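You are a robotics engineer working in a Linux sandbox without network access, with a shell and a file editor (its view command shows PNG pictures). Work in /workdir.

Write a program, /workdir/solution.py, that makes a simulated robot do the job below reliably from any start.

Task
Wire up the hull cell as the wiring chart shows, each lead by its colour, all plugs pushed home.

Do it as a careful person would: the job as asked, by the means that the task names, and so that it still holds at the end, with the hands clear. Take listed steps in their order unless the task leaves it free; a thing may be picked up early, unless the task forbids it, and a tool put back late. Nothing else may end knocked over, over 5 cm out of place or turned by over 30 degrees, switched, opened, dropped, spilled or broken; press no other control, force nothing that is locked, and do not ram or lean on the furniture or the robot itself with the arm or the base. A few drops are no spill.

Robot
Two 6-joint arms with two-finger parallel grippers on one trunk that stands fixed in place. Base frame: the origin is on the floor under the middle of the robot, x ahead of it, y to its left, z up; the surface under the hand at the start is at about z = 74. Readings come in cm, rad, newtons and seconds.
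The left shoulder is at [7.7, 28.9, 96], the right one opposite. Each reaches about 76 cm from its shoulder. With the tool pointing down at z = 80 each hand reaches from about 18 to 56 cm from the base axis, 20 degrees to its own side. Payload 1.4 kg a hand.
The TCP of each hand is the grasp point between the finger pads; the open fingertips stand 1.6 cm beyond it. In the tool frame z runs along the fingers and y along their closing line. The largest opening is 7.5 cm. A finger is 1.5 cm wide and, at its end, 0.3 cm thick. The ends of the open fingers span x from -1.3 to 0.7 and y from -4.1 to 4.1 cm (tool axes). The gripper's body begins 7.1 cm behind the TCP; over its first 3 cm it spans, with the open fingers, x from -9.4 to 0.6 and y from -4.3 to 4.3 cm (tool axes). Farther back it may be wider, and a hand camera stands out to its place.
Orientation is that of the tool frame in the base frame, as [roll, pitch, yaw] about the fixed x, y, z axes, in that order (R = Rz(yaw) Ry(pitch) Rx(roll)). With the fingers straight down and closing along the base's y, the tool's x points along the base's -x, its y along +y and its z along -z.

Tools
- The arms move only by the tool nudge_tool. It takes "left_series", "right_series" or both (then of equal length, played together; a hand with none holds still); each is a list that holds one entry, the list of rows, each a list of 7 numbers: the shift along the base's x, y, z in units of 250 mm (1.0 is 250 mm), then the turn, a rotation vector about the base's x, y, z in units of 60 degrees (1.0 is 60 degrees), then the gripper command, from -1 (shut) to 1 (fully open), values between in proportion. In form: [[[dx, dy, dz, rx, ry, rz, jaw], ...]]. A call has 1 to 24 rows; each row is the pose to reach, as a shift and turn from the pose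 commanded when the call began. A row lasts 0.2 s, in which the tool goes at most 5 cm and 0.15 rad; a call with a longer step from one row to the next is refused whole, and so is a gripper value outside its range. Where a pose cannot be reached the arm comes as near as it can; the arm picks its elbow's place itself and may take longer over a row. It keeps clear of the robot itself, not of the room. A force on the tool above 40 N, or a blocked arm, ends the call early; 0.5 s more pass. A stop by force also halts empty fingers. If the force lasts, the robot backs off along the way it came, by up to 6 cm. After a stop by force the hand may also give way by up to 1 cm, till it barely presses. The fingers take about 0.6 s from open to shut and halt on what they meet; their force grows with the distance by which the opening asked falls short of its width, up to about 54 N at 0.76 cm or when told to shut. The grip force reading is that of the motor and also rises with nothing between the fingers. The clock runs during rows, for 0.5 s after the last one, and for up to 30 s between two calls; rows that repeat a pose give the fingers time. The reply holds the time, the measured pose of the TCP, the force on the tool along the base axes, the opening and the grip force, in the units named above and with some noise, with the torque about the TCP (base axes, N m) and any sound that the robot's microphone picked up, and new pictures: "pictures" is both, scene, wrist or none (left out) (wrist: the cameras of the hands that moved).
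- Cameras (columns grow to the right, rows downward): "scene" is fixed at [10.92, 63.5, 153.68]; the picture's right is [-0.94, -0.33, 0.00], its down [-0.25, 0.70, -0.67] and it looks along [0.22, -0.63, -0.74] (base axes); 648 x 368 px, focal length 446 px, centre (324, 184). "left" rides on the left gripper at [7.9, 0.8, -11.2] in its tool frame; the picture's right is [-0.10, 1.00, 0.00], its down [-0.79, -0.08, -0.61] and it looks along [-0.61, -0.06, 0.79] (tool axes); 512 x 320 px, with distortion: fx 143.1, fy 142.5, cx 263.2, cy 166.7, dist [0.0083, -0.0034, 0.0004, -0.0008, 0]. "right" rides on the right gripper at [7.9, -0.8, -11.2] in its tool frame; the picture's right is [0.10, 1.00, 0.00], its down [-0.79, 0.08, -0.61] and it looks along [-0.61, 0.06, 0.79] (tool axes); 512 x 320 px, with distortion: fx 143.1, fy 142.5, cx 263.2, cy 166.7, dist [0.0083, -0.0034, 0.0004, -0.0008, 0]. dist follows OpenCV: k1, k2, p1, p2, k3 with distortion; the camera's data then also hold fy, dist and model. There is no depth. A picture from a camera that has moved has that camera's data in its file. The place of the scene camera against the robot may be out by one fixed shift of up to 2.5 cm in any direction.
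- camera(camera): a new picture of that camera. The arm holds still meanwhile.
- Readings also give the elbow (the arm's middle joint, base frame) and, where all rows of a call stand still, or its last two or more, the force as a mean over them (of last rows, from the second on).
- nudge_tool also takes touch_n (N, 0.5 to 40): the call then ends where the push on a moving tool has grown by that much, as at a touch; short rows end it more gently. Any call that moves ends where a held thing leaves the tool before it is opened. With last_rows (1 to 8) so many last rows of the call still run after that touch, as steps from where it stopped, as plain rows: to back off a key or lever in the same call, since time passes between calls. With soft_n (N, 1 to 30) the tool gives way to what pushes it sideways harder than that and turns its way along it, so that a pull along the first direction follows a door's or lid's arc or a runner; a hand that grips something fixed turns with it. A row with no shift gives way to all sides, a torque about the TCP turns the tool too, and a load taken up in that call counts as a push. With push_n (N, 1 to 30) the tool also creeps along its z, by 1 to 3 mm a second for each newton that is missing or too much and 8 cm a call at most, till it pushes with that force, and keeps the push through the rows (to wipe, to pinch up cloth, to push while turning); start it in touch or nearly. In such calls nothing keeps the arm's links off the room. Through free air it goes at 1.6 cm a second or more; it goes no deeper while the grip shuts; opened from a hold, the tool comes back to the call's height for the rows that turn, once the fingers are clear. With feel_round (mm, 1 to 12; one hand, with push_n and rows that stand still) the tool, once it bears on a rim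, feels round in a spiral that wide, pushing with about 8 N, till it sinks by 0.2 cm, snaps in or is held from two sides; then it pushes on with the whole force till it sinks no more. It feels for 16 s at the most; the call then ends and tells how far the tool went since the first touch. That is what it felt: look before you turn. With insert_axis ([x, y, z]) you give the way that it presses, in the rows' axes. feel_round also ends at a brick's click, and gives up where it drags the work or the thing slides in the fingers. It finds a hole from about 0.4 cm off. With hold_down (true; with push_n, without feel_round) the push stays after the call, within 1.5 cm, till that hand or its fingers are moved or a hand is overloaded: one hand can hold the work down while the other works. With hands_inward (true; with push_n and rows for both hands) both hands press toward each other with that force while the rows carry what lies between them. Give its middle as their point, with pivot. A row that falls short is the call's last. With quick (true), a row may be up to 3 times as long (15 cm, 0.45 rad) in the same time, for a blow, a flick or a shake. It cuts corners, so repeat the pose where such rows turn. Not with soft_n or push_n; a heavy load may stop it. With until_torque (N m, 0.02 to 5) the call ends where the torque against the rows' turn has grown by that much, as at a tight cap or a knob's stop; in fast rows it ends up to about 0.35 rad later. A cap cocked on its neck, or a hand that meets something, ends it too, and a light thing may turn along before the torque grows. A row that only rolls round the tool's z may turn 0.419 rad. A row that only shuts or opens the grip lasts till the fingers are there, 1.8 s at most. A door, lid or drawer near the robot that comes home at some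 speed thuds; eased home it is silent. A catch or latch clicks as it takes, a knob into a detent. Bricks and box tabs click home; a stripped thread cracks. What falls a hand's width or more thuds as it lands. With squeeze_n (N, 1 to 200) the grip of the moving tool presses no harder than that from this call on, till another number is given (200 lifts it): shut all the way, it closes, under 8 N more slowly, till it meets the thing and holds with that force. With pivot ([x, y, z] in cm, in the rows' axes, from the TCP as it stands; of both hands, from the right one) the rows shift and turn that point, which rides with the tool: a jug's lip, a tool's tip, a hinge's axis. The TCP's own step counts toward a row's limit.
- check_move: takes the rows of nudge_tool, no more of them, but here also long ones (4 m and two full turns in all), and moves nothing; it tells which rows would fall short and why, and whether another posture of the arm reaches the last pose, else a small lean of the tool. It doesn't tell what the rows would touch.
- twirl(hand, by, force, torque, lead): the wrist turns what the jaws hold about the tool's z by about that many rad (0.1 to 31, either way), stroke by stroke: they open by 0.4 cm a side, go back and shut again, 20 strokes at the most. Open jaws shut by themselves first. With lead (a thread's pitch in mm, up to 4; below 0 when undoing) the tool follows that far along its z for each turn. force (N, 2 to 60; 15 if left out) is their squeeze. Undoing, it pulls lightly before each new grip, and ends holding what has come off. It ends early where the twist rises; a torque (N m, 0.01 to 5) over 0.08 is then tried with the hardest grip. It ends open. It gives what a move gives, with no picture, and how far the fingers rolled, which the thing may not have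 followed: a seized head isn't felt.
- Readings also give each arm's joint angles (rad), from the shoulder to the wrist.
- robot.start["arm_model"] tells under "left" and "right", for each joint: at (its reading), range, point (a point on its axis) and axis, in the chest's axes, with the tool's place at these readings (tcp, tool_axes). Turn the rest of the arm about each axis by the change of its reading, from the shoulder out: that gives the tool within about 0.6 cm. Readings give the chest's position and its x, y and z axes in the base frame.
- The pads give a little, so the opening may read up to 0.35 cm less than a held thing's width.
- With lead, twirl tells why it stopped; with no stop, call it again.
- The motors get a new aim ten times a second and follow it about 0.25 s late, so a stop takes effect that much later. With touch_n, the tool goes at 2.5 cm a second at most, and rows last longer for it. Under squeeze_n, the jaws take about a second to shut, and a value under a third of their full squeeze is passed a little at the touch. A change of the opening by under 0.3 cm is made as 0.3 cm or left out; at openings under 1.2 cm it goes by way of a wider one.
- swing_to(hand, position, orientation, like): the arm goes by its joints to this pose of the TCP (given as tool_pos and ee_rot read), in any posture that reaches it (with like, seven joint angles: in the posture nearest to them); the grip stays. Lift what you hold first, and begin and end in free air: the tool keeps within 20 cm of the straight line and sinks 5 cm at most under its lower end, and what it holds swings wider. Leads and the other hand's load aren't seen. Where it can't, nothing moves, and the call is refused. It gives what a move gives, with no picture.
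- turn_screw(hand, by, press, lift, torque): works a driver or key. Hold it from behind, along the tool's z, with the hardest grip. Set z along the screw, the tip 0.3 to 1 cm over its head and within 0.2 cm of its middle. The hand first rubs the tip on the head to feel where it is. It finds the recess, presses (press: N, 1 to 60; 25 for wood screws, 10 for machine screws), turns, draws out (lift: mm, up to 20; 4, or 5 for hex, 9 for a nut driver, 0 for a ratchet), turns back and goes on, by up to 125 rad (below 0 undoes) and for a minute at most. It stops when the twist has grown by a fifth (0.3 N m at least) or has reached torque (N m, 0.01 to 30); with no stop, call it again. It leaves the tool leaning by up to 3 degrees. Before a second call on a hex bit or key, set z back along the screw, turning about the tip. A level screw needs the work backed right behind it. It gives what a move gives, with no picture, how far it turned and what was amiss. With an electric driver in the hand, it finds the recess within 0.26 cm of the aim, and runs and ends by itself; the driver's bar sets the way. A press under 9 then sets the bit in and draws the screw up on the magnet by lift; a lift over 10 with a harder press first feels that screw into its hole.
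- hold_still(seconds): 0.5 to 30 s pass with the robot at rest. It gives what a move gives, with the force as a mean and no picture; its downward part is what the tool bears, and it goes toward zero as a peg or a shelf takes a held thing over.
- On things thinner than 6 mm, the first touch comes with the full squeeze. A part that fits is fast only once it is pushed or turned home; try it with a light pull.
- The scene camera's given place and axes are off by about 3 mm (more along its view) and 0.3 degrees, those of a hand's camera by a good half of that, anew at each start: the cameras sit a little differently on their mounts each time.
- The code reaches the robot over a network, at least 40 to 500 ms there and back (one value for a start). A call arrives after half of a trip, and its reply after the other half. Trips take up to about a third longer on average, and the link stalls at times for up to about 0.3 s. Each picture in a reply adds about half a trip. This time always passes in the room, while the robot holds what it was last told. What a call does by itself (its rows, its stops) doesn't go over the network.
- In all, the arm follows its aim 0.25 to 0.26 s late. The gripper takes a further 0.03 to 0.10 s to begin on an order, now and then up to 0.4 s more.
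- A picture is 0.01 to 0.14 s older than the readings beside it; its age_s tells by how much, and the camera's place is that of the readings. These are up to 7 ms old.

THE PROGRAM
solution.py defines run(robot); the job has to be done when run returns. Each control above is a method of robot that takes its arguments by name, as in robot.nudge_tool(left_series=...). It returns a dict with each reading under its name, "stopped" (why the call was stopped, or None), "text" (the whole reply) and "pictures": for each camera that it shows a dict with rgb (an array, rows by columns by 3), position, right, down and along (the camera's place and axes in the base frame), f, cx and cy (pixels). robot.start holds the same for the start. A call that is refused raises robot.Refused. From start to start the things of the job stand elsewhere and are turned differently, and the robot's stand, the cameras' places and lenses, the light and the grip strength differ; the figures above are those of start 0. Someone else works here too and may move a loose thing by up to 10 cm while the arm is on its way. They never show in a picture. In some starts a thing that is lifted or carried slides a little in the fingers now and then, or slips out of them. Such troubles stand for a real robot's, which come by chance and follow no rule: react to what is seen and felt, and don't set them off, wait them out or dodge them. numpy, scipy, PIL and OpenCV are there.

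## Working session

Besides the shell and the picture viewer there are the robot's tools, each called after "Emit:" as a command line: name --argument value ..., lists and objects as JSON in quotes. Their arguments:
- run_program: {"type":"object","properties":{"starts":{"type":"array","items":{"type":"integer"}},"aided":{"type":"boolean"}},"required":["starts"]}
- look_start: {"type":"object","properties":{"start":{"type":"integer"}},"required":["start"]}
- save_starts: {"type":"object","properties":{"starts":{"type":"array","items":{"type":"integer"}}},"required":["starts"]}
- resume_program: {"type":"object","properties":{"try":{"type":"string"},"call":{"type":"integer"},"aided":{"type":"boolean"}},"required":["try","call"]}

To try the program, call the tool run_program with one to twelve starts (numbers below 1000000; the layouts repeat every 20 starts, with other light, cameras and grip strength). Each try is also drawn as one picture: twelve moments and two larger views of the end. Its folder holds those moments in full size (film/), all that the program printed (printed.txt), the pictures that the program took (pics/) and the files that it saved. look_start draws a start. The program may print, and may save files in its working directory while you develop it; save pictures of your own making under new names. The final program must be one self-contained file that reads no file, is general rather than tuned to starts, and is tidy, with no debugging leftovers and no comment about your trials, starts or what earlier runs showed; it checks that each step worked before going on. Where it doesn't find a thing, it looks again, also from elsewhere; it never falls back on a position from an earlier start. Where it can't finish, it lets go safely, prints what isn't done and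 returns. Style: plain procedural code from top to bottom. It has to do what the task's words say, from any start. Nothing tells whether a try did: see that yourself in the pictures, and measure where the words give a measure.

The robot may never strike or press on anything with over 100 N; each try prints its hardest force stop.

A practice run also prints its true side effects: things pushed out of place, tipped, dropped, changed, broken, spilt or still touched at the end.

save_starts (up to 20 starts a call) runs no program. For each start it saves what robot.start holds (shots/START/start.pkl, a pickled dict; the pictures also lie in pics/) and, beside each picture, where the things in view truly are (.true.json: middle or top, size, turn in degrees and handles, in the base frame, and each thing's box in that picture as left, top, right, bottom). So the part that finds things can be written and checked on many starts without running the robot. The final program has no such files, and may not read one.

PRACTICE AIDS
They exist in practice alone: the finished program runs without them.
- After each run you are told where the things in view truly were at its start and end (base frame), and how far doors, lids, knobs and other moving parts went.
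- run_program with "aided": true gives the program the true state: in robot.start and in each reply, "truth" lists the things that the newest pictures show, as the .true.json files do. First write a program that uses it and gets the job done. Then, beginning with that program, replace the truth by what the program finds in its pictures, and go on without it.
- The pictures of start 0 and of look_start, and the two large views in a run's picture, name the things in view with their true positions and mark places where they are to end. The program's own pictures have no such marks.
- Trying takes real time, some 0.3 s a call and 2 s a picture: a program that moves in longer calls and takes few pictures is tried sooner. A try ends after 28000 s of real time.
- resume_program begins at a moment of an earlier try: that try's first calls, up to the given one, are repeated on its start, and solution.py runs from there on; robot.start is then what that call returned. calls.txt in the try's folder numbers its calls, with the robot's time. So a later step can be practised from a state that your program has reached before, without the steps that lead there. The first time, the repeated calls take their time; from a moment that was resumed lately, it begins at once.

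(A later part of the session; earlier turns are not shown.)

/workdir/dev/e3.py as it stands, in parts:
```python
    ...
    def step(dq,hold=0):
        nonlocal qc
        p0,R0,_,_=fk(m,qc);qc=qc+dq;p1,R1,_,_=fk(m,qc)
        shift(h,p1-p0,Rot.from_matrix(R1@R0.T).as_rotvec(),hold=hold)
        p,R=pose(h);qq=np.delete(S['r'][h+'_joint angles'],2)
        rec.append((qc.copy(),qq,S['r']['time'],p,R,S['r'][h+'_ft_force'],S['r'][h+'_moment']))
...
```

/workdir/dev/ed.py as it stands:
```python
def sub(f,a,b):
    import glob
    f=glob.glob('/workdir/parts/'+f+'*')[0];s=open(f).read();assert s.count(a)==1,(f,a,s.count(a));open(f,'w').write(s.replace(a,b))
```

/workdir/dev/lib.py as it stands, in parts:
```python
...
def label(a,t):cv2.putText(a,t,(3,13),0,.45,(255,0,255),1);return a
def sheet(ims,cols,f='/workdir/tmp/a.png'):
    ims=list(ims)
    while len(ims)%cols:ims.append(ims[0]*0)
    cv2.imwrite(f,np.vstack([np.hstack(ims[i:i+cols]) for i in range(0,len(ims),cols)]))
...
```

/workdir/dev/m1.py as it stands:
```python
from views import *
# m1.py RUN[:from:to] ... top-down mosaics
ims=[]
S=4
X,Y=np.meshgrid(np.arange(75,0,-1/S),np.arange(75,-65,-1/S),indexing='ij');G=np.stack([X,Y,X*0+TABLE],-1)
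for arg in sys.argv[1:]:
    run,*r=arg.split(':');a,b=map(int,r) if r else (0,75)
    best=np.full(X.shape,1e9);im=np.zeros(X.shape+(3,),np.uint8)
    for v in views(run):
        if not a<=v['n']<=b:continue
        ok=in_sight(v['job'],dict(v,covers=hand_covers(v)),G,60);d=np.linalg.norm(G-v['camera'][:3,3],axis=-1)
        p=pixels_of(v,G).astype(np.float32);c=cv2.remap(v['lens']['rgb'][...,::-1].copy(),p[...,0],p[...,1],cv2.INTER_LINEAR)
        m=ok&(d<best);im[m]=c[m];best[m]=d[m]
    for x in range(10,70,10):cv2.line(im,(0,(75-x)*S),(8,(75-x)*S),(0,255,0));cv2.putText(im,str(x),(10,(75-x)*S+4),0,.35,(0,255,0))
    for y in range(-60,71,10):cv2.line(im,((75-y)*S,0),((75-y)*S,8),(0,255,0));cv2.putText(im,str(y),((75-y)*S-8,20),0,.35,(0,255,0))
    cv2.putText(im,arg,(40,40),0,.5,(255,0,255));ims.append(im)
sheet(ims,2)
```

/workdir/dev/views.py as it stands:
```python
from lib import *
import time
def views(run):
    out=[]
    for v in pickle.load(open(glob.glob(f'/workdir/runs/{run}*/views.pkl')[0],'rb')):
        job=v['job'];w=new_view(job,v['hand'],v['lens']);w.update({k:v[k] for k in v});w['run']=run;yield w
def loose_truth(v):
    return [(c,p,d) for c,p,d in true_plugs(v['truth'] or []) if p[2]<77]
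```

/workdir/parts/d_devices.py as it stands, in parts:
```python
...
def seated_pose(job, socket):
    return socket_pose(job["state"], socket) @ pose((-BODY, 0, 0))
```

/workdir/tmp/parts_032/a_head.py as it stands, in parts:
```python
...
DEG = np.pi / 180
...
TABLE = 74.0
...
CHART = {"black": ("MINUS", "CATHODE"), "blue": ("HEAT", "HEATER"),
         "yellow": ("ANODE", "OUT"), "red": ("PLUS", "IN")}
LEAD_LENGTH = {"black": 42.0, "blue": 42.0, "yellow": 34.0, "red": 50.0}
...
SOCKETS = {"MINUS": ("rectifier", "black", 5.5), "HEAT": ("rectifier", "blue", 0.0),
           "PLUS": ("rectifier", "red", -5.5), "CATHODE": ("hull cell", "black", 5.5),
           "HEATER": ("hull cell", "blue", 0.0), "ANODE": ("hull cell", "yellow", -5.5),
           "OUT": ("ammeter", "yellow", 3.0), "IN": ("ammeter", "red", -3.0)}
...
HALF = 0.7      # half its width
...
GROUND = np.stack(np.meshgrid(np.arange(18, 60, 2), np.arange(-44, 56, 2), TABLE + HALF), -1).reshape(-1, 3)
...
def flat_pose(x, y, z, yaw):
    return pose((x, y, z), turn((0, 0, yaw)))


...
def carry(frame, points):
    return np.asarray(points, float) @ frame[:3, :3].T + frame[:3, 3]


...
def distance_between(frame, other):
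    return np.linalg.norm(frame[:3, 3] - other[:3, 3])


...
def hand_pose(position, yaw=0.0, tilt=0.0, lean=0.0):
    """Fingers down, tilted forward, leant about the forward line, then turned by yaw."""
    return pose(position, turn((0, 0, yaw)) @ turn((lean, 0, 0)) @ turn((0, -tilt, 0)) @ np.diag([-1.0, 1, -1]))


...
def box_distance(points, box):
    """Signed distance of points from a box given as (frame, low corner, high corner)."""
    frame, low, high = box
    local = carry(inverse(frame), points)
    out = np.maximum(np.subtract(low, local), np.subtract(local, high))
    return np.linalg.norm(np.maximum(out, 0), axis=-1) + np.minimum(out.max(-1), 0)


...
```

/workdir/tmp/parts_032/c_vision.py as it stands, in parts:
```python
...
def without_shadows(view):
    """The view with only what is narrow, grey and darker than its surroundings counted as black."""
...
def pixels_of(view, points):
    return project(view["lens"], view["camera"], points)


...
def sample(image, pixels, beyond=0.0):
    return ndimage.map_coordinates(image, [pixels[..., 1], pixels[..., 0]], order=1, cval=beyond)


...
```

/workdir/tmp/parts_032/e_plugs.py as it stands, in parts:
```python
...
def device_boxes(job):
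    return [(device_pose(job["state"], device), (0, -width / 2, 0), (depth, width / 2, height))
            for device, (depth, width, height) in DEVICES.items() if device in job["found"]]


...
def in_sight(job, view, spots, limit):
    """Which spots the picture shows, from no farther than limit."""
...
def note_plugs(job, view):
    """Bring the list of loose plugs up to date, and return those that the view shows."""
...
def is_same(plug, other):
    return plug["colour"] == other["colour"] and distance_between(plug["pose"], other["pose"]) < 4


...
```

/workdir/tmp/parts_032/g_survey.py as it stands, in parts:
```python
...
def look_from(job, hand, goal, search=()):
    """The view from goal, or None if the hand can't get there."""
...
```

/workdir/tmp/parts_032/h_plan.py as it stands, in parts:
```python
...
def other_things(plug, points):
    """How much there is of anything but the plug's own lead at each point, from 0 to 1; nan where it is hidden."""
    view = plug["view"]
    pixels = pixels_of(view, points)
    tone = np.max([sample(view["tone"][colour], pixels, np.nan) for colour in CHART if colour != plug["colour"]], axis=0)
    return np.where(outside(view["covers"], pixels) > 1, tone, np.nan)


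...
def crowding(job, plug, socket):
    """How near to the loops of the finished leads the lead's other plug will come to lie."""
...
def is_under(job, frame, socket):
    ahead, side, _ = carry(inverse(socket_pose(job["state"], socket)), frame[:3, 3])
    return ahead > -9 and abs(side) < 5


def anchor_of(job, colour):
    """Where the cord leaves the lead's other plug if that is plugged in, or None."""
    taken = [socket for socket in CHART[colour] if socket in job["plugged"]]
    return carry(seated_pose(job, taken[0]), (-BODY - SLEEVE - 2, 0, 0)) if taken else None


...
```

```bash
cd /workdir/dev; python m1.py 032_start8 032_start17 032_start3 032_start19 2>&1 | tail -3; cd ..; python - <<'E'
import cv2,numpy as np,glob
ims=[]
for i in range(20):
    f=sorted(glob.glob(f'shots/{i}/pics/*scene.png'))[0]
    a=cv2.imread(f);a=cv2.resize(a,None,fx=.62,fy=.62,interpolation=cv2.INTER_AREA);cv2.putText(a,str(i),(5,20),0,.7,(255,0,255),2);ims.append(a)
cv2.imwrite('tmp/b.png',np.vstack([np.hstack(ims[i:i+4]) for i in range(0,20,4)]))
E
```

```text
(no output)
```

View /workdir/tmp/a.png

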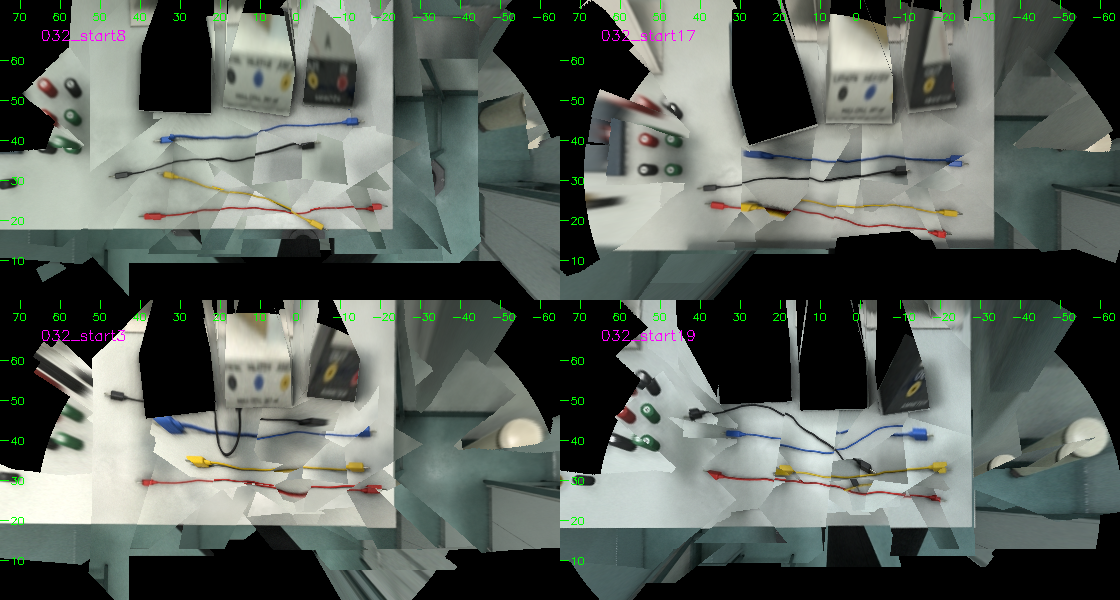

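View /workdir/tmp/b.png

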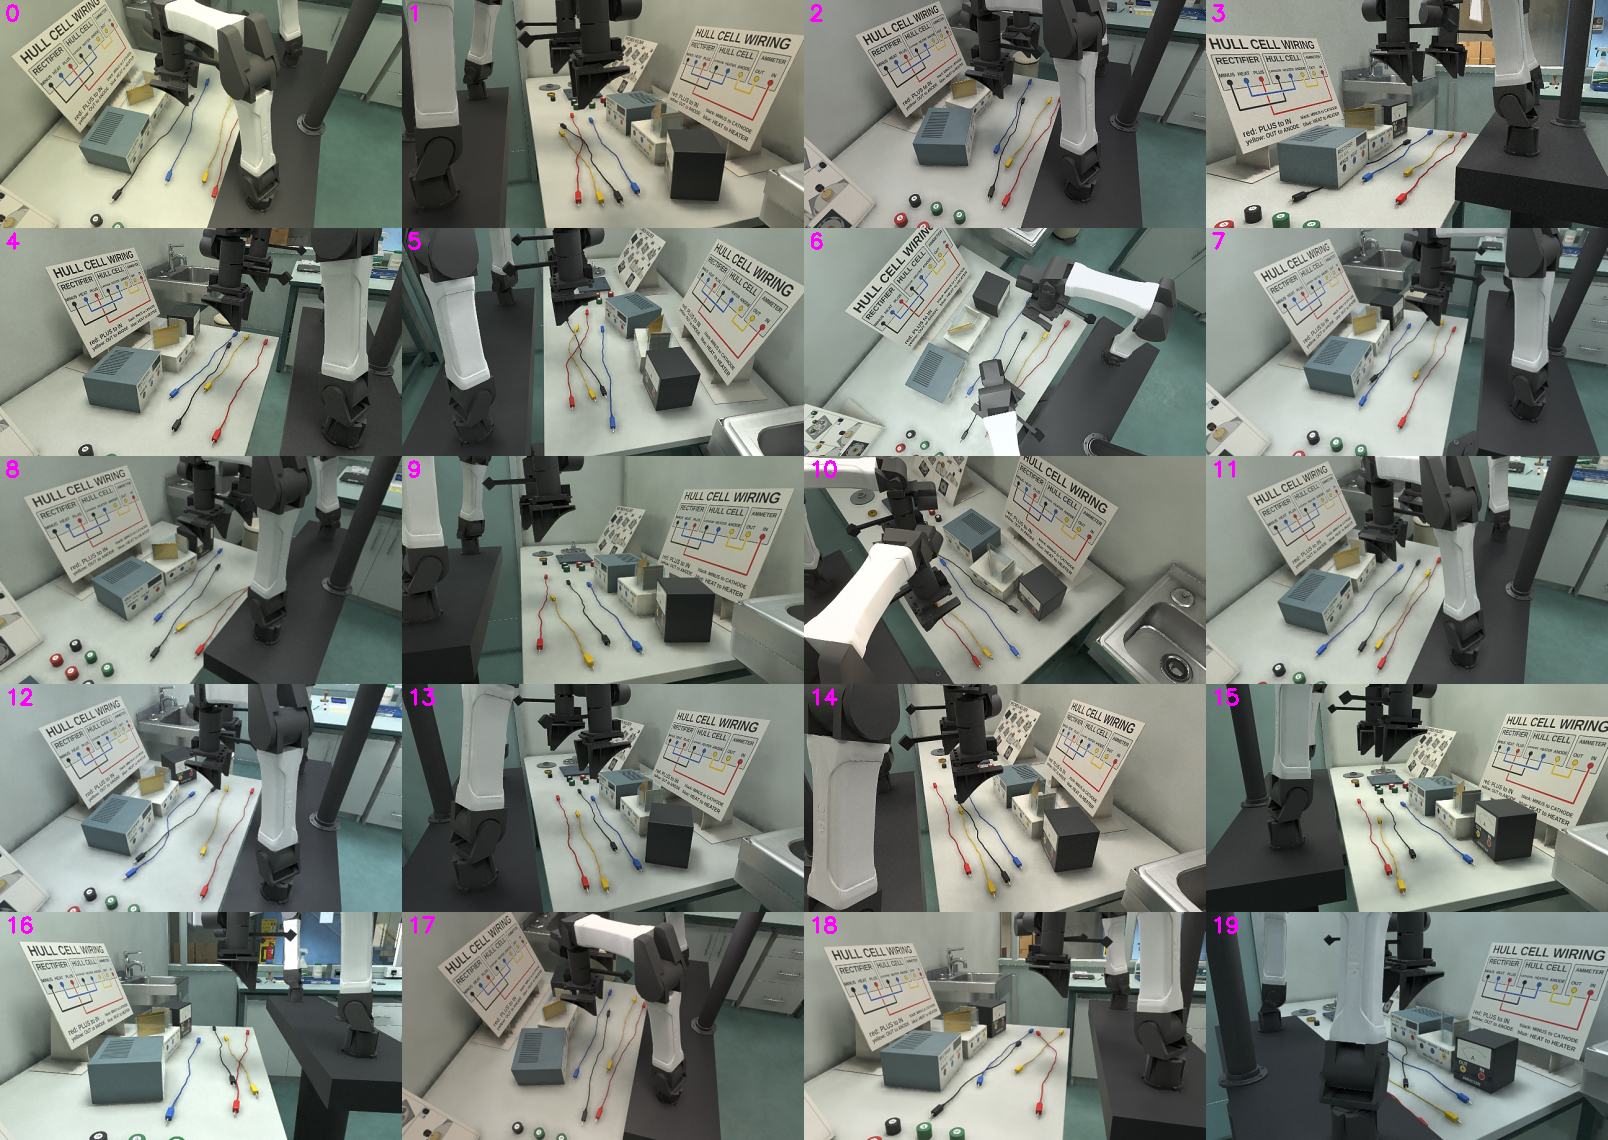

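```bash
cd /workdir/dev; cat > /tmp/e.py <<'E'
from ed import sub
sub('g','''def is_missing(job, colour):''','''def find_edges(job):
    """Where the light table top gives way to the darker floor: toward the robot, and on the right."""
    xs, ys = np.arange(44, 12, -0.5), np.arange(5, -55, -0.5)
    spots = np.stack(np.meshgrid(xs, ys, TABLE, indexing="ij"), -1)[:, :, 0]
    for y in (-12, -18, -6):
        view = look_from(job, "right", hand_pose((31, y, 90), -80 * DEG))
        if view:
            job["edges"] = edges_in(job, view, spots, xs, ys)
            say("edges", job["edges"])
            note_plugs(job, view)
            return


def edges_in(job, view, spots, xs, ys):
    bright = np.ma.array(sample(view["bright"], pixels_of(view, spots)), mask=~in_sight(job, view, spots, 70))
    edges = []
    for lines, places in ((bright[:, ys > -20].T, xs), (bright[xs > 25], ys)):
        fall = np.ma.median(lines[:, 4:] / (lines[:, :-4] + 0.01), axis=0).filled(1)
        first = np.argmax(np.r_[fall, 0] < 0.72)
        edges.append(places[first + 2 + np.argmin(np.r_[fall, 0][first:first + 5])])
    return edges


def is_missing(job, colour):''')
E
python /tmp/e.py; cat > v1.py <<'E'
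from views import *
say=note
import os
xs, ys = np.arange(44, 12, -0.5), np.arange(5, -55, -0.5)
spots = np.stack(np.meshgrid(xs, ys, TABLE, indexing="ij"), -1)[:, :, 0]
for run in sorted(os.listdir('/workdir/runs')):
    if run[:3] not in ('032','025','027','028'):continue
    out=[]
    for v in views(run):
        if v['n']>110:break
        t=v['tool'];yaw=np.degrees(np.arctan2(-t[1,0],-t[0,0]))
        if v['hand']=='right' and yaw<-40 and t[1,3]<0 and 'covers' in v and len(v['job']['found'])==3:
            out.append((t[:3,3].round().astype(int).tolist(),round(yaw),[float(e) for e in edges_in(v['job'],v,spots,xs,ys)]))
            T=v['truth']
    print(run,out[:4])
E
python v1.py 2>&1 | cut -c1-230
```

```text
025_start0 []
025_start14 []
025_start6 []
027_start10 []
Traceback (most recent call last):
  File "/workdir/dev/v1.py", line 13, in <module>
    out.append((t[:3,3].round().astype(int).tolist(),round(yaw),[float(e) for e in edges_in(v['job'],v,spots,xs,ys)]))
                                                                                   ^^^^^^^^
NameError: name 'edges_in' is not definedTraceback (most recent call last):
  File "/tmp/e.py", line 1, in <module>
    from ed import sub
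ModuleNotFoundError: No module named 'ed'
```

```bash
cd /workdir/dev; PYTHONPATH=. python /tmp/e.py; python v1.py 2>&1 | cut -c1-230
```

```text
025_start0 []
025_start14 []
025_start6 []
027_start10 []
027_start2 [([34, -33, 84], -87, [13.0, -38.5]), ([33, -30, 77], -89, [13.0, -38.0])]
027_start3 []
027_start7 [([42, -26, 83], -75, [13.0, -32.5]), ([42, -24, 78], -74, [13.0, -33.5])]
028_start10 []
028_start14 []
028_start4 []
028_start6 []
032_start10 [([40, -16, 85], -45, [22.5, -33.5]), ([50, -14, 83], -93, [32.5, -32.5]), ([51, -12, 78], -89, [36.5, -54.0]), ([42, -16, 85], -68, [22.0, -33.5])]
032_start11 [([34, -32, 85], -85, [13.0, -33.5])]
032_start12 [([40, -16, 85], -45, [13.0, -37.5])]
032_start13 [([34, -24, 85], -45, [39.5, -34.0]), ([34, -16, 85], -45, [39.5, -34.0]), ([34, -32, 85], -45, [40.0, -33.0])]
032_start15 [([34, -32, 85], -85, [34.0, -44.0]), ([34, -16, 85], -45, [34.0, -44.0]), ([34, -9, 85], -45, [34.0, -44.5])]
032_start16 [([40, -8, 85], -45, [23.0, -28.5])]
032_start17 [([34, -16, 85], -45, [19.0, -33.5]), ([40, -32, 85], -45, [13.0, -33.0])]
032_start18 [([40, -16, 85], -45, [23.0, -38.0]), ([40, -32, 85], -45, [13.0, -37.5]), ([40, -32, 85], -85, [13.0, -39.0]), ([40, 0, 85], -45, [23.5, -38.5])]
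032_start19 [([40, -32, 85], -85, [13.0, -27.5]), ([46, -32, 85], -85, [13.0, -27.5])]
032_start3 [([40, -16, 85], -45, [13.0, -24.0]), ([40, -32, 85], -45, [13.0, -23.0])]
032_start5 [([34, -32, 85], -45, [37.5, -32.5]), ([36, -15, 84], -83, [19.5, -33.0]), ([36, -12, 78], -64, [18.0, -32.5])]
032_start8 [([40, -24, 85], -45, [13.0, -22.5]), ([34, -16, 85], -45, [18.5, -22.5]), ([40, -32, 85], -85, [13.0, -22.5]), ([34, -16, 85], -85, [18.5, -22.5])]
```

```bash
cd /workdir/dev; cat > /tmp/e.py <<'E'
from ed import sub
s=open('/workdir/parts/g_survey.py').read()
a=s.index('def find_edges');b=s.index('def is_missing')
s=s[:a]+'''def edges_in(job, view):
    """The x and the y at which the light table top gives way to the darker floor, toward the robot and on the right."""
    xs, ys = np.arange(40, 12, -0.5), np.arange(5, -55, -0.5)
    spots = np.stack(np.meshgrid(xs, ys, TABLE, indexing="ij"), -1)[:, :, 0]
    bright = sample(cv2.morphologyEx(view["bright"], cv2.MORPH_CLOSE, np.ones((13, 13))), pixels_of(view, spots))
    bright, edges = np.ma.array(bright, mask=~in_sight(job, view, spots, 70)), []
    for lines, places in ((bright[:, ys > -20].T, xs), (bright[xs > 25], ys)):
        fall = np.r_[np.ma.median(lines[:, 4:] / (lines[:, :-4] + 0.01), axis=0).filled(1), 0]
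        first = np.argmax(fall < 0.72)
        edges.append(places[first + 2 + np.argmin(fall[first:first + 5])])
    return edges


def find_edges(job):
    for y in (-12, -18, -6):
        view = look_from(job, "right", hand_pose((31, y, 90), -80 * DEG))
        if view:
            job["edges"] = edges_in(job, view)
            say("edges", job["edges"])
            note_plugs(job, view)
            return


'''+s[b:]
open('/workdir/parts/g_survey.py','w').write(s)
E
PYTHONPATH=. python /tmp/e.py; sed -i "s/edges_in(v\['job'\],v,spots,xs,ys)/edges_in(v['job'],v)/; s/print(run,out\[:4\])/out and print(run,out[:4])/" v1.py; python v1.py 2>&1 | cut -c1-230
```

```text
027_start2 [([34, -33, 84], -87, [13.0, -38.5]), ([33, -30, 77], -89, [13.0, -38.0])]
027_start7 [([42, -26, 83], -75, [13.0, -33.5]), ([42, -24, 78], -74, [13.0, -33.5])]
032_start10 [([40, -16, 85], -45, [13.0, -33.5]), ([50, -14, 83], -93, [21.5, -32.5]), ([51, -12, 78], -89, [13.0, -54.0]), ([42, -16, 85], -68, [22.0, -33.5])]
032_start11 [([34, -32, 85], -85, [13.0, -33.5])]
032_start12 [([40, -16, 85], -45, [13.0, -38.5])]
032_start13 [([34, -24, 85], -45, [13.0, -33.5]), ([34, -16, 85], -45, [18.5, -33.5]), ([34, -32, 85], -45, [13.0, -9.5])]
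032_start15 [([34, -32, 85], -85, [13.0, -43.5]), ([34, -16, 85], -45, [16.5, -44.5]), ([34, -9, 85], -45, [16.5, -45.0])]
032_start16 [([40, -8, 85], -45, [23.0, -28.5])]
032_start17 [([34, -16, 85], -45, [13.0, -34.0]), ([40, -32, 85], -45, [13.0, -34.0])]
032_start18 [([40, -16, 85], -45, [23.0, -39.0]), ([40, -32, 85], -45, [13.0, -38.5]), ([40, -32, 85], -85, [13.0, -39.0]), ([40, 0, 85], -45, [23.0, -39.0])]
032_start19 [([40, -32, 85], -85, [13.0, -27.5]), ([46, -32, 85], -85, [13.0, -27.5])]
032_start3 [([40, -16, 85], -45, [13.0, -24.0]), ([40, -32, 85], -45, [13.0, -23.5])]
032_start5 [([34, -32, 85], -45, [13.0, -34.0]), ([36, -15, 84], -83, [19.0, -33.5]), ([36, -12, 78], -64, [18.5, -33.5])]
032_start8 [([40, -24, 85], -45, [13.0, -23.0]), ([34, -16, 85], -45, [18.0, -22.5]), ([40, -32, 85], -85, [13.0, -22.5]), ([34, -16, 85], -85, [18.5, -22.5])]
```

```bash
cd /workdir/dev; cat > /tmp/e.py <<'E'
from ed import sub
sub('a','''"stations": [], "order": list(CHART),''','''"stations": [], "order": list(CHART), "edges": [13.0, -55.0],''')
sub('a','''                              "lost at": None, "looks": 0, "shifts": 0} for colour in CHART}}''','''                              "looks": 0, "shifts": 0} for colour in CHART}}''')
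sub('e','''    chance = 1 / (1 + ((GROUND - spot)[:, :2] ** 2).sum(1) / 7 ** 2) ** 2
    job["leads"][colour].update({"lost at": spot, "chance": chance})''','''    job["leads"][colour]["chance"] = 1 / (1 + ((GROUND - spot)[:, :2] ** 2).sum(1) / 7 ** 2) ** 2''')
sub('e','''    seen = in_sight(job, view, spots, 34)
''','''    seen = in_sight(job, view, spots, 34) & is_on_table(job, spots)
''')
sub('e','''def cord_behind(''','''def is_on_table(job, spots):
    return (spots[..., :2] > np.subtract(job["edges"], 2)).all(-1)


def cord_behind(''')
sub('g','''    chance = sum(job["leads"][colour]["chance"] / job["leads"][colour]["chance"].sum() for colour in colours)
''','''    chance = sum(job["leads"][colour]["chance"] / job["leads"][colour]["chance"].sum() for colour in colours)
    chance *= np.where(is_on_table(job, GROUND), 1, 0.01)
''')
sub('k','''    for _ in range(18):
''','''    find_edges(job)
    for _ in range(18):
''')
sub('k','''    job["span"] = min(ys), min(max(ys), 33)    # where the table is known to be there and free
''','''    xs = [plug["pose"][0, 3] for plug in job["loose"]]
    job["edges"] = [min(job["edges"][0], *xs, 30), min(job["edges"][1], *ys)]
    job["span"] = min(ys), max(ys)    # where the table is known to be free
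''')
sub('h','''def plugging_steps(''','''def shove_risk(job, plug, spot, share):
    """How far the stiff cord may push the lead's other plug out of bounds when this one is carried to spot.

    That plug goes forward by up to the given share of what the two come nearer.
    """
    colour = plug["colour"]
    if anchor_of(job, colour) is not None:
        return 0
    others = [other["pose"] for other in job["loose"] if other["colour"] == colour and not is_same(other, plug)]
    other = others[0] if others else plug["pose"] @ flat_pose(-LEAD_LENGTH[colour], 0, 0, np.pi)
    push = share * max(distance_between(plug["pose"], other) - np.linalg.norm((spot - other[:3, 3])[:2]), 0)
    x, y, _ = carry(other, (push, 0, 0))
    return np.clip(max(max(job["edges"][0], 17) + 3 - x, job["edges"][1] + 3 - y, y - job["span"][1] - 6), 0, push)


def plugging_steps(''')
sub('h','''    if np.linalg.norm(move) < 4 or any(is_under(job, frame, socket) for socket in SOCKETS):
        return np.inf
    patch = np.stack(np.meshgrid(np.linspace(-3, 3, 9), np.linspace(-3, 3, 9), -0.4), -1).reshape(-1, 3)
    cost = 20 * np.nan_to_num(other_things(plug, carry(frame, patch)), nan=0.05).mean()
''','''    if np.linalg.norm(move) < 4 or any(is_under(job, frame, socket) for socket in SOCKETS):
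        return np.inf
    patch = np.stack(np.meshgrid(np.linspace(-3, 3, 9), np.linspace(-3, 3, 9), -0.4), -1).reshape(-1, 3)
    cost = 20 * np.nan_to_num(other_things(plug, carry(frame, patch)), nan=0.05).mean()
    cost += 4 * shove_risk(job, plug, carry(frame, (-4, 0, 0)) + 4 * plug["pose"][:3, 0], 1)
''')
sub('h','''    for x, y in itertools.product(range(24, 49, 3), np.arange(*job["span"], 3)):''','''    (near, right), (low, high) = job["edges"], job["span"]
    for x, y in itertools.product(np.arange(max(near + 5, 24), 49, 3), np.arange(max(right + 6, low), min(high, 33), 3)):''')
sub('h','''                step["cost"] += 10 * max(0.7 - plug["share"], 0) + (crowding(job, plug, step["socket"]) if step["socket"] else 1)
                steps.append(step)''','''                step["cost"] += 10 * max(0.7 - plug["share"], 0) + (crowding(job, plug, step["socket"]) if step["socket"] else 1)
                if step["socket"]:
                    step["cost"] += min(shove_risk(job, plug, carry(seated_pose(job, step["socket"]), (-9, 0, 0)), 0.6), 4)
                steps.append(step)''')
E
PYTHONPATH=. python /tmp/e.py; cat t18.py | head -50; cat k.sh n.sh
```

```text
import time
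from t17 import *
for st in (map(int,sys.argv[1:]) if sys.argv[1:] else range(20)):
    job,plugs=truth_job(st);t0=time.time()
    v=new_view(job,'left',shot(st)['pictures']['left']);v['covers']=[];v['tone']={k:a*0 for k,a in v['tone'].items()}
    job['loose']=[dict(p,share=1,view=v) for p in plugs];s=''
    job['order'].sort(key=lambda c:-np.mean([p['pose'][0,3] for p in plugs if p['colour']==c]));ys=[p['pose'][1,3] for p in plugs];job['span']=min(ys),min(max(ys),33)
    while job['loose'] and len(s)<400:
        step=plan(job)
        if step is None:s+=' STUCK';break
        p=step['plug'];g=step['grip'];job['loose']=[q for q in job['loose'] if q is not p]
        s+=' %s%s%s'%(p['colour'][:3],'<' if p['pose'][1,0]>0 else '>',step['hand'][0].upper())+(str([round(g[k]/DEG) for k in ('skew','tilt','lean')]).replace(' ','') if g['cost']>1.1 or not g['firm'] else 's' if g['cost'] else '')
        if step['socket']:job['plugged'].add(step['socket']);s+=':'+step['socket'][:3]
        else:
            job['leads'][p['colour']]['shifts']+=1
            try:f=place_for(job,step)@grasp_pose(p['pose'],g)[1]
            except Trouble:s+=' NOPLACE';job['misses'].append(step);job['loose'].append(p);continue
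            job['loose'].append(dict(p,pose=flat_pose(*f[:3,3],heading(f))));s+='%.0f,%.0f->%.0f,%.0f,%.0f'%(*p['pose'][:2,3],*f[:2,3],heading(f)/DEG)
    print(st,s,'%.0fs'%(time.time()-t0))
#!/bin/bash
# k.sh RUN [from to] : key events
awk -v a=${2:-0} -v b=${3:-9999} '{n=substr($1,2)+0; if(n>=a&&n<=b)print}' /workdir/runs/$1/notes.txt | grep -E '\] \* (STEP|TROUBLE|search|snap|NO snap|checked|stock)|thud|pop|look_from' | sed -E 's/ +/ /g; s/skew.tilt.lean //; s/ clutter 0.00//; s/\* //; s/ t [0-9.]+//' | cut -c1-120
#!/bin/bash
# n.sh RUN from to
awk -v a=$2 -v b=$3 '{n=substr($1,2)+0; if(n>=a&&n<=b)print}' /workdir/runs/$1*/notes.txt | grep -v -E "absorb|\] plug |\] search|\] mark|${4:-\] lag}" | sed -E 's/ +/ /g; s/ t [0-9.]+//; s/stopped in row/STOP/' | cut -c1-${5:-125}
```

```bash
cd /workdir/dev; cat > /tmp/e.py <<'E'
from ed import sub
sub('h','''shove_risk(job, plug, carry(frame, (-4, 0, 0)) + 4 * plug["pose"][:3, 0], 1)''','''shove_risk(job, plug, frame[:3, 3], 1)''')
sub('e','''def note_plugs(job, view):''','''def table_spots(height):
    return np.stack(np.meshgrid(np.arange(13, 66, 0.25), np.arange(-60, 65, 0.25), TABLE + height, indexing="ij"), -1)[:, :, 0]


def cords_in(job, view, colour):
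    """The straight stretches of the colour's cord that the view shows, each as if a plug lay there."""
    spots = table_spots(CORD)
    tone = sample(view["tone"][colour], pixels_of(view, spots))
    ridge = cv2.GaussianBlur(tone, (0, 0), 1) - cv2.GaussianBlur(tone, (0, 0), 4)
    seen = in_sight(job, view, spots, 30) & is_on_table(job, spots - (3, 3, 0))
    for box in device_boxes(job):
        seen &= box_distance(spots, box) > 1.5
    lines = np.stack(np.meshgrid(np.linspace(-2, 2, 11), (0, 0.8, -0.8), 0), -1)[:, :, 0]
    yaws, stretches = np.arange(0, 180, 6) * DEG, []
    lines = np.array([carry(flat_pose(0, 0, 0, yaw), lines) for yaw in yaws])
    for spot in spots[seen & (ridge > 0.25) & (ridge >= ndimage.maximum_filter(ridge, 5))]:
        tones = sample(view["tone"][colour], pixels_of(view, spot + lines)).mean(-1)
        scores = tones[:, 0] - tones[:, 1:].max(1)
        if scores.max() > 0.65:
            frame = flat_pose(*spot[:2], TABLE + HALF, yaws[cv2.blur(scores, (1, 3)).argmax()])
            stretches.append({"colour": colour, "pose": frame, "view": view})
    return stretches


def note_plugs(job, view):''')
sub('e','''    view = without_shadows(view)
    spots = np.stack(np.meshgrid(np.arange(13, 66, 0.25), np.arange(-60, 65, 0.25), TABLE + HALF, indexing="ij"), -1)[:, :, 0]
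''','''    view, spots = without_shadows(view), table_spots(HALF)
    job["views"].append(view)
''')
sub('a','''CLOSE = 24.0 ''','''CORD = 0.25     # radius of the cord
CLOSE = 24.0 ''')
sub('a','''"stations": [], "order"''','''"stations": [], "views": [], "order"''')
E
PYTHONPATH=. python /tmp/e.py; cat > v2.py <<'E'
from views import *
say=note
ims=[]
for run,n0 in (('032_start17',40),('032_start19',40),('032_start3',40)):
    k=0
    for v in views(run):
        if v['n']<n0 or 'covers' not in v or v['tool'][2,3]>88 or v['job']['arms'][v['hand']]['held']:continue
        job=v['job'];job['edges']=[13,-55];w=without_shadows(v);a=v['lens']['rgb'][...,::-1].copy();t=time.time()
        for c in CHART:
            for s in cords_in(job,w,c):
                p=pixels_of(v,carry(s['pose'],[(0,-.8,-.45),(0,.8,-.45)]));cv2.line(a,*[tuple(q.round().astype(int).tolist()) for q in p],{'red':(0,0,255),'blue':(255,100,0),'yellow':(0,255,255),'black':(255,0,255)}[c],1,cv2.LINE_AA)
        ims.append(label(np.ascontiguousarray(a[::-1,::-1]),'%s %d %.1fs'%(run,v['n'],time.time()-t)));k+=1
        if k==3:break
sheet(ims,3)
E
python v2.py; ./k.sh 032_start17 | grep -v search | tail -22
```

```text
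[222] STEP black [ 32.76 -14.34] -56 right CATHODE [12, 46, 0] cost 1.73 share 0.98 r 20
[229] TROUBLE there is no clear way
[235] STEP yellow [23.99 26.96] 83 right ANODE [25, 46, 0] clutter 0.44 cost 3.18 share 0.83 r 23
[239] STEP yellow [23.56 27.82] 82 right ANODE [12, 46, 0] clutter 0.40 cost 2.22 share 0.93 r 18
[262] snap True
[269] STEP yellow [ 20.06 -24.06] -78 left OUT [-25, 46, -15] cost 4.30 share 0.92 r 26
[274] STEP yellow [ 19.62 -24.39] -77 right shift [0, -15, -15] cost 6.38 share 0.96 r 18
[278] STEP yellow [ 19.69 -24.13] -78 left OUT [-25, 46, -15] cost 4.30 share 0.95 r 22
[283] STEP yellow [ 19.67 -24.36] -77 right shift [20, -30, 0] clutter 0.03 cost 6.03 share 0.97 r 18
[287] STEP yellow [ 20.08 -24. ] -77 left OUT [-25, 46, -15] cost 4.29 share 0.96 r 22
[292] STEP yellow [ 19.68 -24.36] -77 left OUT [-25, 46, -15] cost 4.29 share 0.96 r 18
[314] snap True
[317] STEP red [23.86 36.6 ] 82 left PLUS [0, 46, 0] cost 0.68 share 0.91 r 25
[320] STEP red [24.18 35.63] 83 left PLUS [0, 46, 0] clutter 0.17 cost 0.86 share 0.92 r 20
[340] snap True
[346] STEP red [ 17.47 -19.8 ] -56 right shift [0, -30, -30] clutter 0.02 cost 7.35 share 0.96 r 22
[348] STEP red [ 16.96 -20.17] -58 right shift [0, -30, -40] cost 7.25 share 0.98 r 22
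[355] TROUBLE the fingers didn't shut on the plug alone
[370] STEP black [ 32.88 -13.99] -58 left CATHODE [0, 46, 0] clutter 0.30 cost 4.51 share 0.88 r 22
[375] STEP black [ 32.89 -14.26] -58 left CATHODE [0, 46, 0] clutter 0.16 cost 3.80 share 0.96 r 21
[399] NO snap True
[416] snap True
```

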